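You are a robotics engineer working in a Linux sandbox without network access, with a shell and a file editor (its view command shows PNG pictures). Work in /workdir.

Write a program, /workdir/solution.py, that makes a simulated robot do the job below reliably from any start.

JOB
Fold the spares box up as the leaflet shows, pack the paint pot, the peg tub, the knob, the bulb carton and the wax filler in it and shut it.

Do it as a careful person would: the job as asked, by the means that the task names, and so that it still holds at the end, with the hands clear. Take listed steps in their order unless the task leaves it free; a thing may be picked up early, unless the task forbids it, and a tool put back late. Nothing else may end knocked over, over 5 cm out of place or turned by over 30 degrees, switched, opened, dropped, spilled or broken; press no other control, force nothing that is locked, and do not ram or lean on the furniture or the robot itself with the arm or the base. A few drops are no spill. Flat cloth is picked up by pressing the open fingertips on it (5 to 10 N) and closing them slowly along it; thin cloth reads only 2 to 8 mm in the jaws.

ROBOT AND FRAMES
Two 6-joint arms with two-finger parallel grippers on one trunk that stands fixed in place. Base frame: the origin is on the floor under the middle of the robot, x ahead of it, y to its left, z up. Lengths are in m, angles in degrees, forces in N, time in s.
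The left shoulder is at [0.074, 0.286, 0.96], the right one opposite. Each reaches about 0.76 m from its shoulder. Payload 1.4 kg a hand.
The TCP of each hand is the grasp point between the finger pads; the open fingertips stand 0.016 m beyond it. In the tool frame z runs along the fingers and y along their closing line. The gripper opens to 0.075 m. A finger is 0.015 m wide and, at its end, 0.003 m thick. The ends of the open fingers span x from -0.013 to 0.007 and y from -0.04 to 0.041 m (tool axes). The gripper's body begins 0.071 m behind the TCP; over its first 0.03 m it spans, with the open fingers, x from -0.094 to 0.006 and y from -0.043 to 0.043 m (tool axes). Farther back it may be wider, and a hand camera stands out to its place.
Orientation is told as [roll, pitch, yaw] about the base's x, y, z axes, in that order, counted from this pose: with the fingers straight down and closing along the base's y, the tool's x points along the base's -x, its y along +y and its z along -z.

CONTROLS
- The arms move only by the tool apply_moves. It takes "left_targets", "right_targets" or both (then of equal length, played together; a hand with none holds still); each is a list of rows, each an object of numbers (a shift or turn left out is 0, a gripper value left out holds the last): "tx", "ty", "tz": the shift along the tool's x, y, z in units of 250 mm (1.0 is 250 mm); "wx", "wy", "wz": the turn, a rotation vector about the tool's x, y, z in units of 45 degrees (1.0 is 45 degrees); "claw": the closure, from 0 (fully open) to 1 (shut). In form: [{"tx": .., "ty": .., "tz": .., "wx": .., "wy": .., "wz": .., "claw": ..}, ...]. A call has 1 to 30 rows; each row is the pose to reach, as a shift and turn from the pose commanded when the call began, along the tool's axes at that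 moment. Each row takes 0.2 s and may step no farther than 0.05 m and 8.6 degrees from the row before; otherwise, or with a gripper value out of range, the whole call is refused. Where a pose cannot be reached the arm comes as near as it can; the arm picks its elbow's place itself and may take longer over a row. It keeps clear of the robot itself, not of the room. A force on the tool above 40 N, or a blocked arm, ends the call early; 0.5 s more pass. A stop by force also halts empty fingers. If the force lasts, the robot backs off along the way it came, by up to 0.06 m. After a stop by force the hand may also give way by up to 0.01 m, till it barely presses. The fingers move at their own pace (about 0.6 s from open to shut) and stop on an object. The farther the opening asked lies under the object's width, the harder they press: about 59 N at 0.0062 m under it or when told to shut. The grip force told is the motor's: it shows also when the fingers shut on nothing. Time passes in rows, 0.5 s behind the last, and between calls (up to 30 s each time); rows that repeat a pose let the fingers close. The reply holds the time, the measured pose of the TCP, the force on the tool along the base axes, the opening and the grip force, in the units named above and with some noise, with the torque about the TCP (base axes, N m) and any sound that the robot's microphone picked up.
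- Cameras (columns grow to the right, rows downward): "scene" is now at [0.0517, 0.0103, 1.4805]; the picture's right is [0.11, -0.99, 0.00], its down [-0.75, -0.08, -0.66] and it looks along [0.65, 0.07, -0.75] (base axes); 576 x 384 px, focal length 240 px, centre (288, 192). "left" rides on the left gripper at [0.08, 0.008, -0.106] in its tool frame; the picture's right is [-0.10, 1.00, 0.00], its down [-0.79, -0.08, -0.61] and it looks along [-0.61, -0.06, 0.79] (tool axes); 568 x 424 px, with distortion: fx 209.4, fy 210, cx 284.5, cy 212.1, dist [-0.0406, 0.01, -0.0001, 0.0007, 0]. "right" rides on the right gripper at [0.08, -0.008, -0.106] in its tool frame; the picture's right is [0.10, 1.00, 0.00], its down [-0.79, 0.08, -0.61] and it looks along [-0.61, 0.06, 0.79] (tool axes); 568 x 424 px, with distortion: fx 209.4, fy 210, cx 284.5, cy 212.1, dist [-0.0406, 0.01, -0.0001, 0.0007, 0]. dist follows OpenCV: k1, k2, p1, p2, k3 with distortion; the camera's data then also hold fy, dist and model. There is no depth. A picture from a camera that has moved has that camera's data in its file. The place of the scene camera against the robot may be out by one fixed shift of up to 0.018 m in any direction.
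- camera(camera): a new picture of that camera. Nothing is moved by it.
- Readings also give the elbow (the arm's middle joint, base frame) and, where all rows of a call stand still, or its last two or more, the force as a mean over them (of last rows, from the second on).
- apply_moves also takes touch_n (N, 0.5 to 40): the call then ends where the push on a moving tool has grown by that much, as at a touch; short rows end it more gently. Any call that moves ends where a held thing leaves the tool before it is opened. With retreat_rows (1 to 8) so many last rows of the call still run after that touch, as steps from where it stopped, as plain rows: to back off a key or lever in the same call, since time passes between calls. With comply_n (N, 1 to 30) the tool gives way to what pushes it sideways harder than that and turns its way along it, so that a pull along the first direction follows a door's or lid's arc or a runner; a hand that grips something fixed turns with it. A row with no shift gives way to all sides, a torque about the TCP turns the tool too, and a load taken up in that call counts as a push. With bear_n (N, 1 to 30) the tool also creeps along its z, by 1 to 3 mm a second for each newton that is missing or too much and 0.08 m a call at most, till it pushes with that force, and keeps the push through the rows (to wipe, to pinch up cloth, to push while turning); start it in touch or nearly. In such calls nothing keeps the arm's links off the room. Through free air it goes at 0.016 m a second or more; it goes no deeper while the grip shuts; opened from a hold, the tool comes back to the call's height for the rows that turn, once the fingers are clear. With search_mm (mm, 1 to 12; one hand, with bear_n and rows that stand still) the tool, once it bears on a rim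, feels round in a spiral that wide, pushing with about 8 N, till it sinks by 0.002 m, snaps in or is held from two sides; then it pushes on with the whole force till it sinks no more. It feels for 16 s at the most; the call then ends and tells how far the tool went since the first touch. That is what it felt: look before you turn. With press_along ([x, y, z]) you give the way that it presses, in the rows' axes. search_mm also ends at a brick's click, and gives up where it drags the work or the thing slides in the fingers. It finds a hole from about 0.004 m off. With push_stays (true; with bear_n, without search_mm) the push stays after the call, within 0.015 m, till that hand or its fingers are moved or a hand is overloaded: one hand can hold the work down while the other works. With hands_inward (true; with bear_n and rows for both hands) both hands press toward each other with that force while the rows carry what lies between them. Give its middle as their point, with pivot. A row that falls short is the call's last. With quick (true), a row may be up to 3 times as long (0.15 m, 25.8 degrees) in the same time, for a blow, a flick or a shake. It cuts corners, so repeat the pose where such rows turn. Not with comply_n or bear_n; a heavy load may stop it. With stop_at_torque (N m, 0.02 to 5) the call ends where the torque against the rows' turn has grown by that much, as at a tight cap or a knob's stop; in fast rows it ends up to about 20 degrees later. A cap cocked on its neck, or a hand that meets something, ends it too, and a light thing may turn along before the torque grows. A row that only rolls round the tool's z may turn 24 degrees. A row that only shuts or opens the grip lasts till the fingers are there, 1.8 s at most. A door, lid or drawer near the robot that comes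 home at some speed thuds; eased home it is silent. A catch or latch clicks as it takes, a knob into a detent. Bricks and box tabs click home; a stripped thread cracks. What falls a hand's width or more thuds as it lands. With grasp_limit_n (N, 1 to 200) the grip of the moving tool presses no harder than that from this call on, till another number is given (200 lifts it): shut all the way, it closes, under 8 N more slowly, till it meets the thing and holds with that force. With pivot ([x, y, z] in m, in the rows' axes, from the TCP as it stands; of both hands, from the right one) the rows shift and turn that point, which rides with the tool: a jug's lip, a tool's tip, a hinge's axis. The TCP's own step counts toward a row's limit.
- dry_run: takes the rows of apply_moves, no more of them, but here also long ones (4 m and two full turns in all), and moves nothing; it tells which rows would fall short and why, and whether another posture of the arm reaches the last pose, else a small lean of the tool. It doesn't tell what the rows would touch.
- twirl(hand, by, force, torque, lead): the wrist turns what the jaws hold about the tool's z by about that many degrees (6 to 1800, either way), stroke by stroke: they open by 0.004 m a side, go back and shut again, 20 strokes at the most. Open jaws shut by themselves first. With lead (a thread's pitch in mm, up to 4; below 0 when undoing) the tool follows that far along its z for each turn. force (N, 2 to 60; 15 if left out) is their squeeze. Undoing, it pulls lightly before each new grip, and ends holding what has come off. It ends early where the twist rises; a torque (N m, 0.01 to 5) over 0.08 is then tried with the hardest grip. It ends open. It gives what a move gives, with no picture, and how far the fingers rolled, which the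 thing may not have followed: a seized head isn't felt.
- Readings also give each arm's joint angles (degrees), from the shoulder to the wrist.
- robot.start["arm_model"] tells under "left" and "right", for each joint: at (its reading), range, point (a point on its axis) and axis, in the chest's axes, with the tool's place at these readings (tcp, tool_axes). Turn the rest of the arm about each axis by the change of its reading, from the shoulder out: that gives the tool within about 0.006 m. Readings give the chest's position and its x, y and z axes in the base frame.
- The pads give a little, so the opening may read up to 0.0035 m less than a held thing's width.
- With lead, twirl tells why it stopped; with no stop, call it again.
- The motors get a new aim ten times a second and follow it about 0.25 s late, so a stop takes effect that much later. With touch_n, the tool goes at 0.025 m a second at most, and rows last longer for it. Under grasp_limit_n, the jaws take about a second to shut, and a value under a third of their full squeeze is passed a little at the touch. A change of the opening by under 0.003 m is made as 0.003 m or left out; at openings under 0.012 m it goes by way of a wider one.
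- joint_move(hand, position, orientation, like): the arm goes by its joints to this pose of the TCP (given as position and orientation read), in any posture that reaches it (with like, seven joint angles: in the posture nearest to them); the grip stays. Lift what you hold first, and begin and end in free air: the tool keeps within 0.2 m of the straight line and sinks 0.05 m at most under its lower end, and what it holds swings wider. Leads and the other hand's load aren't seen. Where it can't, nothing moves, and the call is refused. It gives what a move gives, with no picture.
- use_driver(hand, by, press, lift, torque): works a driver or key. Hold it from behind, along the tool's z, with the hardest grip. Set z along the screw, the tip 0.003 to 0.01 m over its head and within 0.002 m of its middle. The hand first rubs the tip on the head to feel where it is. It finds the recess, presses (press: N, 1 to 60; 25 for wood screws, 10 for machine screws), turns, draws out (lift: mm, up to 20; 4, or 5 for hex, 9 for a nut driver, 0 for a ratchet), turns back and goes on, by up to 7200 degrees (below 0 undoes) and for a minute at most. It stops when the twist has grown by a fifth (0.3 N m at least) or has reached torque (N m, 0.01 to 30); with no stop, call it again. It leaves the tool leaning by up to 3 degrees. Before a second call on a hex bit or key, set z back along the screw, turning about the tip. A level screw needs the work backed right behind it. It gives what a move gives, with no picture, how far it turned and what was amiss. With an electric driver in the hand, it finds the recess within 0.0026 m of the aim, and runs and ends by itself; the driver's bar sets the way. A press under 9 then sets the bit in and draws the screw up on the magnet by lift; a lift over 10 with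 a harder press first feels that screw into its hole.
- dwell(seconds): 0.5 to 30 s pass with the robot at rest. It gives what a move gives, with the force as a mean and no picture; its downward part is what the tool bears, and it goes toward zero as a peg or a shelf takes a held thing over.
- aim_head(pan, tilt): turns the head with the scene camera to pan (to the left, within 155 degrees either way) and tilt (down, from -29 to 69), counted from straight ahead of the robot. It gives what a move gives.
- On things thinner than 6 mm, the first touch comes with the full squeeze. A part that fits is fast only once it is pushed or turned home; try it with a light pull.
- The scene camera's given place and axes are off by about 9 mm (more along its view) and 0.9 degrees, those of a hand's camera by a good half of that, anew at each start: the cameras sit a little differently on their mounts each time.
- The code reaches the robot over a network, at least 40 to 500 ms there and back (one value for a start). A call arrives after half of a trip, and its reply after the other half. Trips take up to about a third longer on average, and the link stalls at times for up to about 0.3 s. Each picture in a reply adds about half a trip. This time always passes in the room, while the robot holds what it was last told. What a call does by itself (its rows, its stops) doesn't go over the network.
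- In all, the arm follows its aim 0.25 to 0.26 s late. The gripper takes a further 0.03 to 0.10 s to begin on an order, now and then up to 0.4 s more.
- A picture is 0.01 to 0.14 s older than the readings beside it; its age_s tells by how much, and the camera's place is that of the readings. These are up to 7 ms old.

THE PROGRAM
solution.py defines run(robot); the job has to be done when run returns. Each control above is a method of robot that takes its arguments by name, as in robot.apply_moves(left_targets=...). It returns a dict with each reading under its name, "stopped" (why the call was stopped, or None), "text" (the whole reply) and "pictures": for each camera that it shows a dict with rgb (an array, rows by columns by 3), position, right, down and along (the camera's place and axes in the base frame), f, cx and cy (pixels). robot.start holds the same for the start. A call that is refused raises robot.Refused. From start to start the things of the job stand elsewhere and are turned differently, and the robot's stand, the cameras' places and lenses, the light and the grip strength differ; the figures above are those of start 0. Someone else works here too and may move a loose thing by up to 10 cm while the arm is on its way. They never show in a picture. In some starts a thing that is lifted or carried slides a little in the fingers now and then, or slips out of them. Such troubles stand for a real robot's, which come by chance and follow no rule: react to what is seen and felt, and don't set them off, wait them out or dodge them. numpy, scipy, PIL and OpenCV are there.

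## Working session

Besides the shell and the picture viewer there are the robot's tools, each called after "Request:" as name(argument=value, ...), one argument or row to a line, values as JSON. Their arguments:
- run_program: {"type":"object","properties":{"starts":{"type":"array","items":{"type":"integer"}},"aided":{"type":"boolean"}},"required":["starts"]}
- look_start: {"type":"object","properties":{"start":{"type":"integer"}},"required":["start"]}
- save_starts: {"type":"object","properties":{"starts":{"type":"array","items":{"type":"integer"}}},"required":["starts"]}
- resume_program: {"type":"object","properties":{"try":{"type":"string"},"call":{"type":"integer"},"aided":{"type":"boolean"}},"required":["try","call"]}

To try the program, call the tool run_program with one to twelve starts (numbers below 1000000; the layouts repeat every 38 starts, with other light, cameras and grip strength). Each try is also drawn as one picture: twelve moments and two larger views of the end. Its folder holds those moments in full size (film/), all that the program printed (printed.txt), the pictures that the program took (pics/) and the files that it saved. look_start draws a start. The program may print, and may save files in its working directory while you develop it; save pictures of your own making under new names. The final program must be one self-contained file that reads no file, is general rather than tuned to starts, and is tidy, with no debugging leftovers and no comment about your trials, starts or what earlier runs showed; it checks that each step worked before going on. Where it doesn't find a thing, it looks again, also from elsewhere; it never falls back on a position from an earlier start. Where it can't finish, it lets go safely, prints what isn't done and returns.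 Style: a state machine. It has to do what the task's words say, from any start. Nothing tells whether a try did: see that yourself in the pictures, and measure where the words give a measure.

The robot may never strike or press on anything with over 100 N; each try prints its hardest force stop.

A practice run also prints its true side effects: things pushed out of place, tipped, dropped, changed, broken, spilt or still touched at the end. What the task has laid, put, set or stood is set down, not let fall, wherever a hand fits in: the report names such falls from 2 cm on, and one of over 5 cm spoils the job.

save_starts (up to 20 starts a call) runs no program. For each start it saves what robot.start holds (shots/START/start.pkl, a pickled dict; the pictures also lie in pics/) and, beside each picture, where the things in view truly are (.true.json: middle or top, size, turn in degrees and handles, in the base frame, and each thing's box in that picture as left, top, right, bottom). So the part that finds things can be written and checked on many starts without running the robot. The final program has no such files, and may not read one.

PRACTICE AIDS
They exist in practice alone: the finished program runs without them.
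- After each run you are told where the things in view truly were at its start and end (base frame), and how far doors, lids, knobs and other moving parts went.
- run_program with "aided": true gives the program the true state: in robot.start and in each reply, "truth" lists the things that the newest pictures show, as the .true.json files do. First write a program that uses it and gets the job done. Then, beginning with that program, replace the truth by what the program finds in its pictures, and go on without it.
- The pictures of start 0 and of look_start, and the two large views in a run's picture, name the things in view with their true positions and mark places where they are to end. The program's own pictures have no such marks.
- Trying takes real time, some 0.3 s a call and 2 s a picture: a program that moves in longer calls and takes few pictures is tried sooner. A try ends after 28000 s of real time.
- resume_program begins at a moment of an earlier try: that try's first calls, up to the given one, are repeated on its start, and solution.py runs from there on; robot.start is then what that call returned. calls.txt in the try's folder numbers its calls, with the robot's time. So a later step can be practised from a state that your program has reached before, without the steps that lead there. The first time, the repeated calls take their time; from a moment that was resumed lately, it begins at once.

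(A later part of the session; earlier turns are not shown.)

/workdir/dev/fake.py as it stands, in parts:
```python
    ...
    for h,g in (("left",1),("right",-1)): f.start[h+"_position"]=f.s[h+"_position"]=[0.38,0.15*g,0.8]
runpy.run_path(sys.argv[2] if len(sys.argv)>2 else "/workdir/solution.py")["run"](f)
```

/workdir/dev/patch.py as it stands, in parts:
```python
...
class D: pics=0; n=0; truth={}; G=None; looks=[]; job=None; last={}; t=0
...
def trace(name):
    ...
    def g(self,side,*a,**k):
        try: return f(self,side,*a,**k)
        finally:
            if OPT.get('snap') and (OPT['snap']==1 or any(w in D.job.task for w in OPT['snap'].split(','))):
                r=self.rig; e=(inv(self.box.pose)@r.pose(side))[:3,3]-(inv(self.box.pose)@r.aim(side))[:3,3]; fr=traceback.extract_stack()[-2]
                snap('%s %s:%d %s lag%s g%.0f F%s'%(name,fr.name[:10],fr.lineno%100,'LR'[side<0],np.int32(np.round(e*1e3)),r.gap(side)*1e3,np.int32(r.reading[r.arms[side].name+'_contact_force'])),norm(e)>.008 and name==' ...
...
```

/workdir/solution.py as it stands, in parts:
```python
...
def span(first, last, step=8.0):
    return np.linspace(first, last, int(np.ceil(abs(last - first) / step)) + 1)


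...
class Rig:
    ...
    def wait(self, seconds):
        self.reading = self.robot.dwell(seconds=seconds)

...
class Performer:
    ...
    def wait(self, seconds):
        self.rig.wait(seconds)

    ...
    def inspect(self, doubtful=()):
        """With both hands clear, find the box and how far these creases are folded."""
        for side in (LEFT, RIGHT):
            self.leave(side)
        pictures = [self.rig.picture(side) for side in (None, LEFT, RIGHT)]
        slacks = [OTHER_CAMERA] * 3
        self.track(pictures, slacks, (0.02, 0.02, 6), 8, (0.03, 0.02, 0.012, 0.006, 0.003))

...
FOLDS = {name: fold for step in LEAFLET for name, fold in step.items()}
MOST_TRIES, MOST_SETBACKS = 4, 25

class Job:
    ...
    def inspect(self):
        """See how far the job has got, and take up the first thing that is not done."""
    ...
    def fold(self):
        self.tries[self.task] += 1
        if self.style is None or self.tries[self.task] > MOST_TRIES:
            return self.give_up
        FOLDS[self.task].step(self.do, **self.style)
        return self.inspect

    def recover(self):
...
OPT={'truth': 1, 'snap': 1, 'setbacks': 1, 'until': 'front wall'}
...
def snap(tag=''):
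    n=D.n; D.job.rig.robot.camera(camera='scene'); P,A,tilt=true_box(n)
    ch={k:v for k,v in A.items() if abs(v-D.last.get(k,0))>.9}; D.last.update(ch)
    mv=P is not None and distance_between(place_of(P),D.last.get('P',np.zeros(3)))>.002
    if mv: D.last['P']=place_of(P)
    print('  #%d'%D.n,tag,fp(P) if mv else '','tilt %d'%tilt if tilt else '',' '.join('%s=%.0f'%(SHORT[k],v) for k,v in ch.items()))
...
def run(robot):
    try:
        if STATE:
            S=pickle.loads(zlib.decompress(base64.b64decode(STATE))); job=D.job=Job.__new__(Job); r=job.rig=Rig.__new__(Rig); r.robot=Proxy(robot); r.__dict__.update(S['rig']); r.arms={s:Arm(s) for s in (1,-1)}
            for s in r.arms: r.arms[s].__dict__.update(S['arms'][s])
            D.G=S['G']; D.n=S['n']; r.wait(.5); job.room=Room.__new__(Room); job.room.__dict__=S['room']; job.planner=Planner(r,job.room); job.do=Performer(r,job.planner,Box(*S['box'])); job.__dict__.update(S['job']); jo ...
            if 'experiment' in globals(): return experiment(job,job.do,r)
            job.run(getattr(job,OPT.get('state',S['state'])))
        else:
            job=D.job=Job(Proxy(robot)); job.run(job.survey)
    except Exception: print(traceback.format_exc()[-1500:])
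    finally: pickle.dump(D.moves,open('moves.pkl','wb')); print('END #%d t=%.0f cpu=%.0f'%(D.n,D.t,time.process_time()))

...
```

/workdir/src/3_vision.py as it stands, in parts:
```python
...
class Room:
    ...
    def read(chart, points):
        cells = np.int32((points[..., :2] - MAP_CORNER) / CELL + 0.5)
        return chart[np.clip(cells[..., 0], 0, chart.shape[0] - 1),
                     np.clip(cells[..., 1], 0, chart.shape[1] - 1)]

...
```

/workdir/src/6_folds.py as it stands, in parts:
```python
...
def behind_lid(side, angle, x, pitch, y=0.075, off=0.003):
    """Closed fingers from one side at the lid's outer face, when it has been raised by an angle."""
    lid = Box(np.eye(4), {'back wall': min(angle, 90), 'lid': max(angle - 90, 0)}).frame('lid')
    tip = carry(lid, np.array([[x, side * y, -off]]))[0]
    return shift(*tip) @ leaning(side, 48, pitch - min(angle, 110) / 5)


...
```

```bash
cd /workdir && ls runs | tail -3 && grep -n "lid':" -A2 src/9_job.py | tail -5 && sed -n '/^def behind_lid/,$p' src/6_folds.py | head -60; ls runs/073*/state*
```

```text
071_start14
072_start14
073_start14
24:    {'lid': Fold({'back wall': 82, 'lid': 82}, shut_lid,
25-                 dict(side=(LEFT, RIGHT), pitch=(25, 35, 15), lean=(45, 25, 0), along=(0.08,)))}]
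26-FOLDS = {name: fold for step in LEAFLET for name, fold in step.items()}
def behind_lid(side, angle, x, pitch, y=0.075, off=0.003):
    """Closed fingers from one side at the lid's outer face, when it has been raised by an angle."""
    lid = Box(np.eye(4), {'back wall': min(angle, 90), 'lid': max(angle - 90, 0)}).frame('lid')
    tip = carry(lid, np.array([[x, side * y, -off]]))[0]
    return shift(*tip) @ leaning(side, 48, pitch - min(angle, 110) / 5)


def raise_back_wall(do, side, pitch, lean, along):
    """Tip the box, put closed fingers under the lid close to the back wall, and lever it up."""
    def rod(angle, **place):
        return behind_lid(side, angle, 0.165, pitch, **place)

    hold = front_grip(-side, lean, along)
    do.reach(side, raised(rod(0, y=0.15), 0.07), 0.0)
    take(do, -side, hold, 0.035, DOUBLE_WALL)
    do.look(side)
    do.move(-side, [nosed_up(9) @ hold])
    do.move(side, [rod(0, y=0.15, off=-0.007), rod(0, y=0.085, off=-0.007)], step=0.012)
    do.move(-side, [raised(hold, -0.012)])
    do.lever(side, [rod(angle) for angle in span(6, 87, 2)], 0.015, 12)
    do.wait(SET_TIME)
    do.move(side, [rod(angle, off=0.01) for angle in span(80, 40, 20)] + [rod(35, y=0.17, off=0.02)])
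    do.expect({'back wall': 42, 'lid': 2})
    let_go(do, -side, hold, 0.03)


def shut_lid(do, side, pitch, lean, along):
    """Push the lid over. The box is held till the push on the lid keeps it on the table."""
    def rod(angle, **place):
        return behind_lid(side, angle, 0.225, pitch, **place)

    hold = front_grip(-side, lean, along)
    first = min(do.angle('back wall') + do.angle('lid'), 115)
    do.reach(side, rod(first, y=0.15, off=0.035), 0.0)
    take(do, -side, hold, 0.035, DOUBLE_WALL)
    do.look(side)
    do.move(side, [rod(first, off=0.035)])
    do.lever(side, [rod(angle) for angle in span(first - 8, 126, 2)], 0.02, 8)
    do.expect({'back wall': 90, 'lid': 35})
    do.move(-side, [hold])
    let_go(do, -side, hold, 0.03)
    do.lever(side, [rod(angle) for angle in span(120, 178, 2)], 0.015, 8)
    do.press(side, rod(180), 10)
    do.wait(SET_TIME)
    do.expect({'lid': 90, 'lid flap': 98, 'left lid wing': 90, 'right lid wing': 90})
    do.move(side, [rod(180), rod(180, off=0.06)], step=0.01)


runs/073_start14/state_532.pkl
runs/073_start14/state_535.pkl
runs/073_start14/state_539.pkl
runs/073_start14/state_551.pkl
runs/073_start14/state_575.pkl
runs/073_start14/state_579.pkl
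runs/073_start14/state_591.pkl
runs/073_start14/state_615.pkl
runs/073_start14/state_619.pkl
runs/073_start14/state_667.pkl
runs/073_start14/state_671.pkl
runs/073_start14/state_687.pkl
```

```bash
cd /workdir && python3 - <<'E'
p='src/9_job.py'; s=open(p).read()
s=s.replace("lean=(45, 25, 0), along=(0.08,)","lean=(40, 20, 0), along=(0.06,)")
open(p,'w').write(s)
p='dev/patch.py'; s=open(p).read()
s=s.replace("any(w in D.job.task for w in OPT['snap'].split(','))","any(w==D.job.task or w!='lid' and w in D.job.task for w in OPT['snap'].split(','))")
open(p,'w').write(s)
E
dev/build truth=1 snap=lid setbacks=1 resume=073:687 state=position
```

```text
/workdir/runs/073_start14/state_687.pkl fold
```

Request:
resume_program(
  try="073_start14",
  call=687,
  aided=true,
)

```text
start 14: the program ran to its end; ended at 1142 s after 315 calls; force stops 0; side effects: none; picture: runs/074_start14/film.png
truly, at the start (base frame, m): spares box middle [0.395, 0.037, 0.741], turned -74.0 degrees; paint pot middle [0.708, -0.201, 0.77], turned -90.0 degrees; spares box inside top [0.396, 0.037, 0.743], turned -74.0 degrees; peg tub middle [0.686, -0.285, 0.765], turned -90.0 degrees; knob middle [0.621, -0.201, 0.766], turned -90.0 degrees; bulb carton middle [0.591, -0.283, 0.768], turned -82.0 degrees; wax filler middle [0.518, -0.221, 0.762], turned -95.0 degrees; spares box wall top middle [0.272, 0.002, 0.741], turned to -0.0 degrees (shut 90.0, open 0.0); spares box front wall middle [0.298, 0.009, 0.741], turned to -0.0 degrees (shut 90.0, open 0.0); spares box inner wall middle [0.247, -0.006, 0.741], turned to 0.0 degrees (shut 90.0, open 0.0); spares box left front ear middle [0.26, 0.133, 0.741], turned to -0.0 degrees (shut 90.0, open 0.0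); spares box right front ear middle [0.332, -0.116, 0.741], turned to -0.0 degrees (shut 90.0, open 0.0); spares box left side middle [0.358, 0.162, 0.741], turned to 0.0 degrees (shut 90.0, open 0.0); spares box right side middle [0.431, -0.088, 0.741], turned to 0.0 degrees (shut 90.0, open 0.0); spares box back wall middle [0.491, 0.065, 0.741], turned to -0.0 degrees (shut 90.0, open 0.0); spares box left back ear middle [0.454, 0.189, 0.741], turned to 0.0 degrees (shut 90.0, open 0.0)
truly, at the end (base frame, m): spares box middle [0.402, -0.05, 0.741], turned -73.0 degrees; paint pot middle [0.708, -0.201, 0.77], turned -90.0 degrees; spares box inside top [0.403, -0.049, 0.743], turned -73.0 degrees; peg tub middle [0.686, -0.285, 0.765], turned -90.0 degrees; knob middle [0.621, -0.201, 0.766], turned -90.0 degrees; bulb carton middle [0.591, -0.283, 0.768], turned -82.0 degrees; wax filler middle [0.518, -0.221, 0.762], turned -95.0 degrees; spares box right side middle [0.434, -0.152, 0.765], turned to 89.1 degrees (shut 90.0, open 0.0); spares box wall top middle [0.331, -0.072, 0.789], turned to 79.5 degrees (shut 90.0, open 0.0); spares box right lid wing middle [0.555, -0.11, 0.85], turned to 84.5 degrees (shut 90.0, open 0.0); spares box inner wall middle [0.335, -0.07, 0.767], turned to 99.5 degrees (shut 90.0, open 0.0); spares box front wall middle [0.328, -0.073, 0.765], turned to 89.5 degrees (shut 90.0, open 0.0); spares box left lid wing middle [0.493, 0.088, 0.85], turned to 84.9 degrees (shut 90.0, open 0.0); spares box right back ear middle [0.497, -0.104, 0.765], turned to 85.7 degrees (shut 90.0, open 0.0); spares box lid flap middle [0.552, -0.002, 0.907], turned to 103.2 degrees (shut 90.0, open 0.0); spares box lid middle [0.538, -0.007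, 0.839], turned to 15.7 degrees (shut 90.0, open 0.0)
truly, parts that move: spares box wall top turns from 90 (shut) to 0 (open) degrees: -0 at the start, -0 to 80 on the way, 79.5 at the end; spares box front wall turns from 90 (shut) to 0 (open) degrees: -0 at the start, -0 to 90.5 on the way, 89.5 at the end; spares box inner wall turns from 90 (shut) to 0 (open) degrees: 0 at the start, 0 to 102.2 on the way, 99.5 at the end; spares box left front ear turns from 90 (shut) to 0 (open) degrees: -0 at the start, -0 to -0 on the way, -0 at the end; spares box right front ear turns from 90 (shut) to 0 (open) degrees: -0 at the start, -0 to 90 on the way, 89.6 at the end; spares box left side turns from 90 (shut) to 0 (open) degrees: 0 at the start, 0 to 88.8 on the way, 88.8 at the end; spares box right side turns from 90 (shut) to 0 (open) degrees: 0 at the start, 0 to 89.2 on the way, 89.1 at the end; spares box back wall turns from 90 (shut) to 0 (open) degrees: -0 at the start, -1.2 to 90.6 on the way, 46.2 at the end
```

```bash
cd /workdir && dev/lg 074
```

```text
--- runs/074_start14
== lid #688 t=856 (0.403 -0.006 18.7) {'side': 1, 'pitch': 25, 'lean': 40, 'along': 0.06}
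  #696 grip take:14 R lag[2 0 1] g9 F[-1  0  1]   
 look #698 (0.407 -0.005 19.0) err -1 -2 -0.6  TK=103 BW=40 LS=89(+6) RW=85 
  #700 move shut_lid:90 L lag[1 4 1] g0 F[-1  1  0] (0.408 -0.006 18.0)  
  #702 push lever:87 L lag[ 1  4 -7] g0 F[ 0  0 -1]   BW=50
  #704 push lever:87 L lag[ 1  4 -7] g0 F[ 3  0 -1]   BW=54
  #706 push lever:87 L lag[ 2  5 -8] g0 F[ 2  1 -1]   RBE=87 LBE=87 BW=59
  #708 push lever:87 L lag[ 3  6 -9] g0 F[1 0 0]   LID=2 BW=64
  #710 push lever:87 L lag[ 4  6 -8] g0 F[ 1  0 -1]   BW=68
  #712 push lever:87 L lag[ 5  5 -7] g0 F[ 0  1 -1]   BW=74
  #714 push lever:87 L lag[ 4  3 -5] g0 F[ 0  1 -1]   LID=4 BW=80
  #716 push lever:87 L lag[ 4  2 -3] g0 F[2 0 0]   RBE=89 LBE=89 BW=86
  #718 push lever:87 L lag[ 4  1 -3] g0 F[2 0 0]   LID=7 BW=90
  #720 push lever:87 L lag[10  0  0] g0 F[4 0 0]  tilt 1 LID=12
  #722 push lever:87 L lag[12  0  1] g0 F[ 4  1 -1]  tilt 1 LID=20
  #724 push lever:87 L lag[12 -1  1] g0 F[2 1 0]  tilt 1 LID=30
  #726 push lever:87 L lag[11 -2  3] g0 F[2 0 0]  tilt 1 LID=34
  #730 jaws let_go:22 R lag[-1  0  0] g30 F[0 0 1] (0.358 0.000 48.9) tilt 1 LID=20 BW=75
  #732 move let_go:23 R lag[-2  2 -4] g30 F[0 0 0] (0.341 -0.020 50.6)  LID=17 BW=66
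  #735 push lever:87 L lag[ 0  0 -2] g0 F[3 0 0] (0.323 -0.040 52.3)  RBE=87 LBE=87 BW=60
  #737 push lever:87 L lag[0 0 1] g0 F[2 0 0] (0.316 -0.048 53.3)  
  #739 push lever:87 L lag[ 0 -1  3] g0 F[1 0 0] (0.312 -0.054 54.4)  
  #743 push lever:87 L lag[1 0 2] g0 F[1 0 2] (0.311 -0.056 55.2)  BW=57
  #747 push press:68 L lag[-1 -1  2] g0 F[0 0 0] (0.310 -0.057 56.3)  LID=14 BW=51
  #750 move shut_lid:99 L lag[-2  1 -4] g0 F[1 0 0] (0.299 -0.076 62.3)  
 inspect #754 (0.299 -0.078 61.6) err 68 69 -45.5  FW=90(-6) LID=14(+59) RW=85(+22) 
  choose room 28 [ 0.408 -0.055 18.   ] 1 25 40 0.06
 look #757 (0.298 -0.079 61.8) err -1 -3 -0.2  BW=46(+43) the box is not where it was
  #761 grip take:14 R lag[-1  2  0] g9 F[0 0 0]   
  #764 jaws let_go:22 R lag[-1  1  2] g25 F[-1  0  0] (0.406 -0.055 18.1)  
 inspect #770 (0.406 -0.055 18.0) err -3 1 -0.1   
== lid #770 t=932 (0.403 -0.054 17.9) {'side': 1, 'pitch': 25, 'lean': 40, 'along': 0.06}
  #778 grip take:14 R lag[ 0 -1  1] g9 F[0 0 0]   
 look #780 (0.405 -0.056 18.0) err -1 -3 -0.6   
  #782 move shut_lid:90 L lag[4 5 1] g0 F[1 3 0] (0.407 -0.057 16.4)  
  #788 push lever:87 L lag[ 4  2 -4] g0 F[4 0 0]   RBE=88 LBE=88 LID=16
  #792 push lever:87 L lag[ 4  1 -1] g0 F[ 4  0 -1]   LID=19
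  #798 push lever:87 L lag[ 6 -1  1] g0 F[2 0 0]   LBE=90 LID=24
  #800 push lever:87 L lag[ 9 -1  2] g0 F[1 1 0]   LID=31
  #804 push lever:87 L lag[12 -3  6] g0 F[2 1 0] (0.406 -0.057 17.3)  LID=35
  #808 jaws let_go:22 R lag[-2 -1  0] g30 F[0 0 1] (0.365 -0.053 40.4)  LID=22 BW=78
  #810 move let_go:23 R lag[-2  1 -2] g30 F[ 1  0 -1] (0.343 -0.066 47.0)  LBE=88 LID=20 BW=68
  #813 push lever:87 L lag[ 1  0 -2] g0 F[0 1 1] (0.322 -0.089 49.1)  BW=60
  #815 push lever:87 L lag[ 3 -1  3] g0 F[1 0 1] (0.315 -0.097 50.1)  
  #817 push lever:87 L lag[2 0 3] g0 F[-1  2  1] (0.312 -0.100 51.0)  
  #819 push lever:87 L lag[ 1 -1  3] g0 F[-2  0  1] (0.310 -0.102 52.0)  
  #821 push lever:87 L lag[ 1 -2  3] g0 F[0 0 1]   LID=18 BW=58
  #825 push press:68 L lag[ 2 -2  3] g0 F[ 0  0 -1] (0.308 -0.105 53.3)  BW=50
  #828 move shut_lid:99 L lag[-1  1 -4] g0 F[ 0  0 -1] (0.297 -0.124 60.0)  
 inspect #832 (0.287 -0.152 58.4) err 137 116 -34.1  RBE=85 LID=15(+67) TK=103(-5) BW=46(+50) RW=85(+5) 
  choose room 28 [ 0.408 -0.055 18.   ] 1 25 40 0.06
 look #835 (0.287 -0.152 58.4) err 0 0 -0.1  RFE=90(-5) WT=79(-5) IW=100(-5) 
  #842 jaws let_go:22 R lag[-1 -2  1] g25 F[0 0 0] (0.409 -0.058 17.9)  
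 inspect #848 (0.409 -0.058 17.7) err -2 1 0.0   
== lid #848 t=1002 (0.407 -0.057 17.8) {'side': 1, 'pitch': 25, 'lean': 40, 'along': 0.06}
 look #852 (0.409 -0.058 17.7) err -3 -1 -0.4  LBE=85 
  #856 grip take:14 R lag[ 0 -1  1] g9 F[0 1 0]   
 look #858 (0.407 -0.059 17.4) err -1 -4 -0.2   
  #860 move shut_lid:90 L lag[ 4  6 -2] g0 F[-2  1  0] (0.408 -0.060 16.6)  
  #864 push lever:87 L lag[ 4  4 -6] g0 F[0 0 0]   LID=17
  #866 push lever:87 L lag[ 1  3 -6] g0 F[-2  1 -1]   RBE=88 LBE=88
  #868 push lever:87 L lag[ 3  2 -3] g0 F[0 0 0]   LID=20
  #874 push lever:87 L lag[ 6  0 -1] g0 F[2 0 0]   LID=23
  #876 push lever:87 L lag[6 1 1] g0 F[2 0 0]   LBE=90 LID=27
  #878 push lever:87 L lag[9 0 2] g0 F[0 1 0]   LID=34
  #882 move shut_lid:93 R lag[0 0 1] g9 F[0 1 1] (0.405 -0.060 17.8)  
  #884 jaws let_go:22 R lag[0 0 1] g30 F[0 0 0] (0.356 -0.050 48.5) tilt 1 LID=22 BW=74
  #886 move let_go:23 R lag[-3  0 -3] g30 F[-1  0  0] (0.341 -0.069 48.8)  BW=66
  #889 push lever:87 L lag[ 2  1 -1] g0 F[0 0 1] (0.325 -0.085 49.9)  LBE=87 LID=19 BW=60
  #891 push lever:87 L lag[1 0 0] g0 F[1 0 1] (0.316 -0.094 51.0)  
  #893 push lever:87 L lag[ 2 -1  3] g0 F[1 0 1] (0.311 -0.100 52.2)  BW=58
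  #897 push lever:87 L lag[2 0 2] g0 F[1 0 0] (0.309 -0.102 52.9)  
  #901 push press:68 L lag[-1 -2  2] g0 F[-1  1  1] (0.308 -0.104 53.8)  LID=17 BW=50
  #904 move shut_lid:99 L lag[-1  1 -4] g0 F[ 0  0 -1] (0.297 -0.124 59.8)  
 inspect #908 (0.297 -0.127 59.3) err 86 62 -37.3  RS=89(-8) FW=90(-9) LID=16(+67) BW=46(+30) RW=85(+7) 
  choose room 28 [ 0.408 -0.055 18.   ] 1 25 40 0.06
 look #911 (0.297 -0.127 59.3) err 1 1 0.1  WT=79(-5) IW=100(-5) 
  #918 jaws let_go:22 R lag[ 0 -2  1] g25 F[ 0 -1  0] (0.409 -0.058 18.2)  
 inspect #924 (0.409 -0.058 18.3) err -1 1 -0.2   
== lid #924 t=1071 (0.408 -0.057 18.1) {'side': 1, 'pitch': 25, 'lean': 40, 'along': 0.06}
 look #928 (0.409 -0.058 18.3) err -3 -2 -0.7   
  #932 grip take:14 R lag[ 0 -1  0] g9 F[0 0 0] (0.407 -0.059 17.4)  
 look #934 (0.407 -0.059 17.4) err -1 -3 -0.2   
  #936 move shut_lid:90 L lag[3 7 0] g0 F[-3  1  0] (0.408 -0.060 16.3)  
  #940 push lever:87 L lag[ 4  4 -5] g0 F[1 0 0]   LID=18
  #942 push lever:87 L lag[ 4  2 -5] g0 F[ 2  0 -1]   LBE=88
  #944 push lever:87 L lag[ 4  2 -4] g0 F[0 1 0]   RBE=88 LID=20
  #950 push lever:87 L lag[ 6  1 -2] g0 F[-1  1  0]   LID=23
  #952 push lever:87 L lag[7 0 0] g0 F[2 0 0]   LBE=90 LID=28
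  #954 push lever:87 L lag[9 0 2] g0 F[1 1 0]   LID=34
  #958 move shut_lid:93 R lag[0 1 0] g9 F[2 0 0] (0.405 -0.059 17.9)  
  #960 jaws let_go:22 R lag[0 0 0] g30 F[0 0 0] (0.368 -0.054 39.6)  LID=22 BW=77
  #962 move let_go:23 R lag[-2  1 -3] g30 F[-2  0 -1] (0.346 -0.068 45.1)  LBE=88 LID=20 BW=67
  #965 push lever:87 L lag[ 2  1 -1] g0 F[0 1 1] (0.326 -0.088 47.4)  BW=60
  #967 push lever:87 L lag[2 0 1] g0 F[0 2 0] (0.317 -0.097 48.7)  
  #969 push lever:87 L lag[ 2 -1  3] g0 F[2 0 0] (0.313 -0.102 49.5)  
  #971 push lever:87 L lag[1 0 3] g0 F[0 0 1] (0.311 -0.105 50.6)  BW=58
  #975 push lever:87 L lag[1 0 2] g0 F[0 0 1] (0.309 -0.107 51.3)  LID=18
  #979 push press:68 L lag[ 1 -2  3] g0 F[ 0  0 -1] (0.308 -0.108 52.1)  BW=51
  #982 move shut_lid:99 L lag[-2  2 -4] g0 F[ 0  0 -1] (0.296 -0.127 58.5)  
 inspect #986 (0.296 -0.130 58.3) err 87 57 -41.6  FW=90(-11) RBE=86 LID=16(+71) BW=47(+25) RW=85(+7) 
  choose room 28 [ 0.408 -0.055 18.   ] 1 25 40 0.06
 look #989 (0.296 -0.130 58.3) err 0 1 -0.0  RFE=90(-5) WT=80(-5) 
  #996 jaws let_go:22 R lag[ 1 -2  0] g25 F[0 0 0] (0.411 -0.057 18.2)  
 inspect #1002 (0.411 -0.057 18.3) err -1 1 -0.3  RBE=86(+5) 
== lid #1002 t=1141 (0.410 -0.056 18.0) {'side': 1, 'pitch': 25, 'lean': 40, 'along': 0.06}
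== give_up #1002 t=1141
Not done: lid.
END #1002 t=1141 cpu=28
```

```bash
cd /workdir && python3 - <<'E'
p='src/6_folds.py'; s=open(p).read()
s=s.replace("return behind_lid(side, angle, 0.225, pitch, **place)","return behind_lid(side, angle, np.interp(angle, (60, 110), (0.225, 0.24)), pitch, **place)")
s=s.replace("span(first - 8, 126, 2)","span(first - 8, 137, 2)").replace("'lid': 35}","'lid': 45}").replace("span(120, 178, 2)","span(130, 178, 2)")
open(p,'w').write(s)
E
dev/build truth=1 snap=lid setbacks=1 resume=073:687 state=position; sed -i 's/^MOST_TRIES, MOST_SETBACKS = 4/MOST_TRIES, MOST_SETBACKS = 1/' solution.py; python3 - <<'E'
s=open('/workdir/solution.py').read()
s=s.replace("        FOLDS[self.task].step(self.do, **self.style)\n        return self.inspect","        FOLDS[self.task].step(self.do, **self.style)\n        self.do.inspect(); self.rig.wait(10); snap('end')\n        return None").replace("job.tries['setbacks']=0","job.tries.clear()")
open('/workdir/solution.py','w').write(s)
E
```

```text
/workdir/runs/073_start14/state_687.pkl fold
```

Request:
resume_program(
  try="073_start14",
  call=687,
  aided=true,
)

```text
start 14: the program ran to its end; ended at 924 s after 79 calls; force stops 0; side effects: none; picture: runs/075_start14/film.png
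truly, at the start (base frame, m): spares box middle [0.395, 0.037, 0.741], turned -74.0 degrees; paint pot middle [0.708, -0.201, 0.77], turned -90.0 degrees; spares box inside top [0.396, 0.037, 0.743], turned -74.0 degrees; peg tub middle [0.686, -0.285, 0.765], turned -90.0 degrees; knob middle [0.621, -0.201, 0.766], turned -90.0 degrees; bulb carton middle [0.591, -0.283, 0.768], turned -82.0 degrees; wax filler middle [0.518, -0.221, 0.762], turned -95.0 degrees; spares box wall top middle [0.272, 0.002, 0.741], turned to -0.0 degrees (shut 90.0, open 0.0); spares box front wall middle [0.298, 0.009, 0.741], turned to -0.0 degrees (shut 90.0, open 0.0); spares box inner wall middle [0.247, -0.006, 0.741], turned to 0.0 degrees (shut 90.0, open 0.0); spares box left front ear middle [0.26, 0.133, 0.741], turned to -0.0 degrees (shut 90.0, open 0.0); spares box right front ear middle [0.332, -0.116, 0.741], turned to -0.0 degrees (shut 90.0, open 0.0); spares box left side middle [0.358, 0.162, 0.741], turned to 0.0 degrees (shut 90.0, open 0.0); spares box right side middle [0.431, -0.088, 0.741], turned to 0.0 degrees (shut 90.0, open 0.0); spares box back wall middle [0.491, 0.065, 0.741], turned to -0.0 degrees (shut 90.0, open 0.0); spares box left back ear middle [0.454, 0.189, 0.741], turned to 0.0 degrees (shut 90.0, open 0.0)
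truly, at the end (base frame, m): spares box middle [0.301, -0.086, 0.741], turned -28.0 degrees; paint pot middle [0.708, -0.201, 0.77], turned -90.0 degrees; spares box inside top [0.302, -0.084, 0.743], turned -28.0 degrees; peg tub middle [0.686, -0.285, 0.765], turned -90.0 degrees; knob middle [0.621, -0.201, 0.766], turned -90.0 degrees; bulb carton middle [0.591, -0.283, 0.768], turned -82.0 degrees; wax filler middle [0.518, -0.221, 0.762], turned -95.0 degrees; spares box wall top middle [0.267, -0.151, 0.789], turned to 78.4 degrees (shut 90.0, open 0.0); spares box right side middle [0.396, -0.136, 0.765], turned to 88.7 degrees (shut 90.0, open 0.0); spares box inner wall middle [0.269, -0.147, 0.767], turned to 100.5 degrees (shut 90.0, open 0.0); spares box front wall middle [0.265, -0.153, 0.765], turned to 89.5 degrees (shut 90.0, open 0.0); spares box lid flap middle [0.37, 0.045, 0.91], turned to 103.6 degrees (shut 90.0, open 0.0); spares box right lid wing middle [0.45, -0.026, 0.851], turned to 84.7 degrees (shut 90.0, open 0.0); spares box left lid wing middle [0.267, 0.071, 0.851], turned to 85.0 degrees (shut 90.0, open 0.0); spares box right back ear middle [0.408, -0.057, 0.766], turned to 85.5 degrees (shut 90.0, open 0.0); spares box lid middle [0.366, 0.036, 0.842], turned to 19.0 degrees (shut 90.0, open 0.0)
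truly, parts that move: spares box wall top turns from 90 (shut) to 0 (open) degrees: -0 at the start, -0 to 78.5 on the way, 78.4 at the end; spares box front wall turns from 90 (shut) to 0 (open) degrees: -0 at the start, -0 to 90.2 on the way, 89.5 at the end; spares box inner wall turns from 90 (shut) to 0 (open) degrees: 0 at the start, 0 to 102 on the way, 100.5 at the end; spares box left front ear turns from 90 (shut) to 0 (open) degrees: -0 at the start, -0 to -0 on the way, -0 at the end; spares box right front ear turns from 90 (shut) to 0 (open) degrees: -0 at the start, -0 to -0 on the way, -0 at the end; spares box left side turns from 90 (shut) to 0 (open) degrees: 0 at the start, 0 to 88.8 on the way, 88.8 at the end; spares box right side turns from 90 (shut) to 0 (open) degrees: 0 at the start, 0 to 88.7 on the way, 88.7 at the end; spares box back wall turns from 90 (shut) to 0 (open) degrees: -0 at the start, -0 to 84.2 on the way, 48.7 at the end
```

```bash
cd /workdir && dev/lg 075 12
```

```text
--- runs/075_start14
  #720 push lever:87 L lag[ 8 -1  0] g0 F[3 1 0]   LID=12
  #722 push lever:87 L lag[10 -2  0] g0 F[6 0 0]   LID=18
  #724 push lever:87 L lag[ 9 -2  0] g0 F[2 1 1]   LID=25
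  #726 push lever:87 L lag[ 8 -2  2] g0 F[3 0 1]   LID=34
  #728 push lever:87 L lag[18 -5  8] g0 F[1 0 0]   LID=36
  #730 push lever:87 L lag[16 -5  9] g0 F[3 0 1] (0.405 -0.005 19.3)  LID=42 TK=112
  #736 jaws let_go:22 R lag[-1  0 -1] g30 F[0 0 0] (0.365 -0.005 48.5) tilt 1 LID=28 TK=104 BW=79
  #738 move let_go:23 R lag[-3  1 -2] g30 F[ 0  0 -1] (0.347 -0.023 53.2)  LID=25 BW=70
  #741 push lever:87 L lag[ 0 -1  1] g0 F[1 0 0] (0.327 -0.049 57.4)  RBE=87 LBE=87 LID=23 BW=60
  #743 push lever:87 L lag[2 0 3] g0 F[0 1 0] (0.323 -0.055 58.9)  
  #745 push lever:87 L lag[ 1 -1  3] g0 F[0 0 1] (0.320 -0.060 59.8)  BW=58
  #747 push lever:87 L lag[1 0 3] g0 F[0 0 0] (0.319 -0.063 60.9)  
  #749 push lever:87 L lag[2 0 3] g0 F[0 0 0] (0.318 -0.066 61.5)  LID=21 BW=54
  #751 push lever:87 L lag[1 0 4] g0 F[0 0 1]   BW=51
  #757 push press:68 L lag[ 1 -2  3] g0 F[ 1  0 -1]   BW=47
  #760 move shut_lid:99 L lag[ 0  2 -4] g0 F[ 0  0 -1] (0.309 -0.088 65.4)  
 inspect #764 (0.310 -0.094 62.5) err 64 82 -42.6  RS=89(-11) WT=78(-6) FW=90(-8) LID=19(+87) TK=104(-6) RW=85(+5) 
  #766 end   
END #766 t=924 cpu=2
```

```bash
cd /workdir; ls; wc -l src/*.py dev/*
```

```text
dev
log.txt
pics
runs
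shots
solution.py
src
start0
tmp
   241 src/1_geometry.py
   123 src/2_box.py
   287 src/3_vision.py
    75 src/3b_spares.py
   206 src/4_rig.py
   229 src/5_plan.py
   340 src/6_folds.py
   148 src/7_performer.py
   150 src/9_job.py
    14 dev/build
    42 dev/collect.py
    32 dev/fake.py
     2 dev/lg
   228 dev/lib0.py
    19 dev/mont.py
    17 dev/off.py
   121 dev/patch.py
     9 dev/pic
    16 dev/rect.py
    66 dev/v0.py
  2365 total
```

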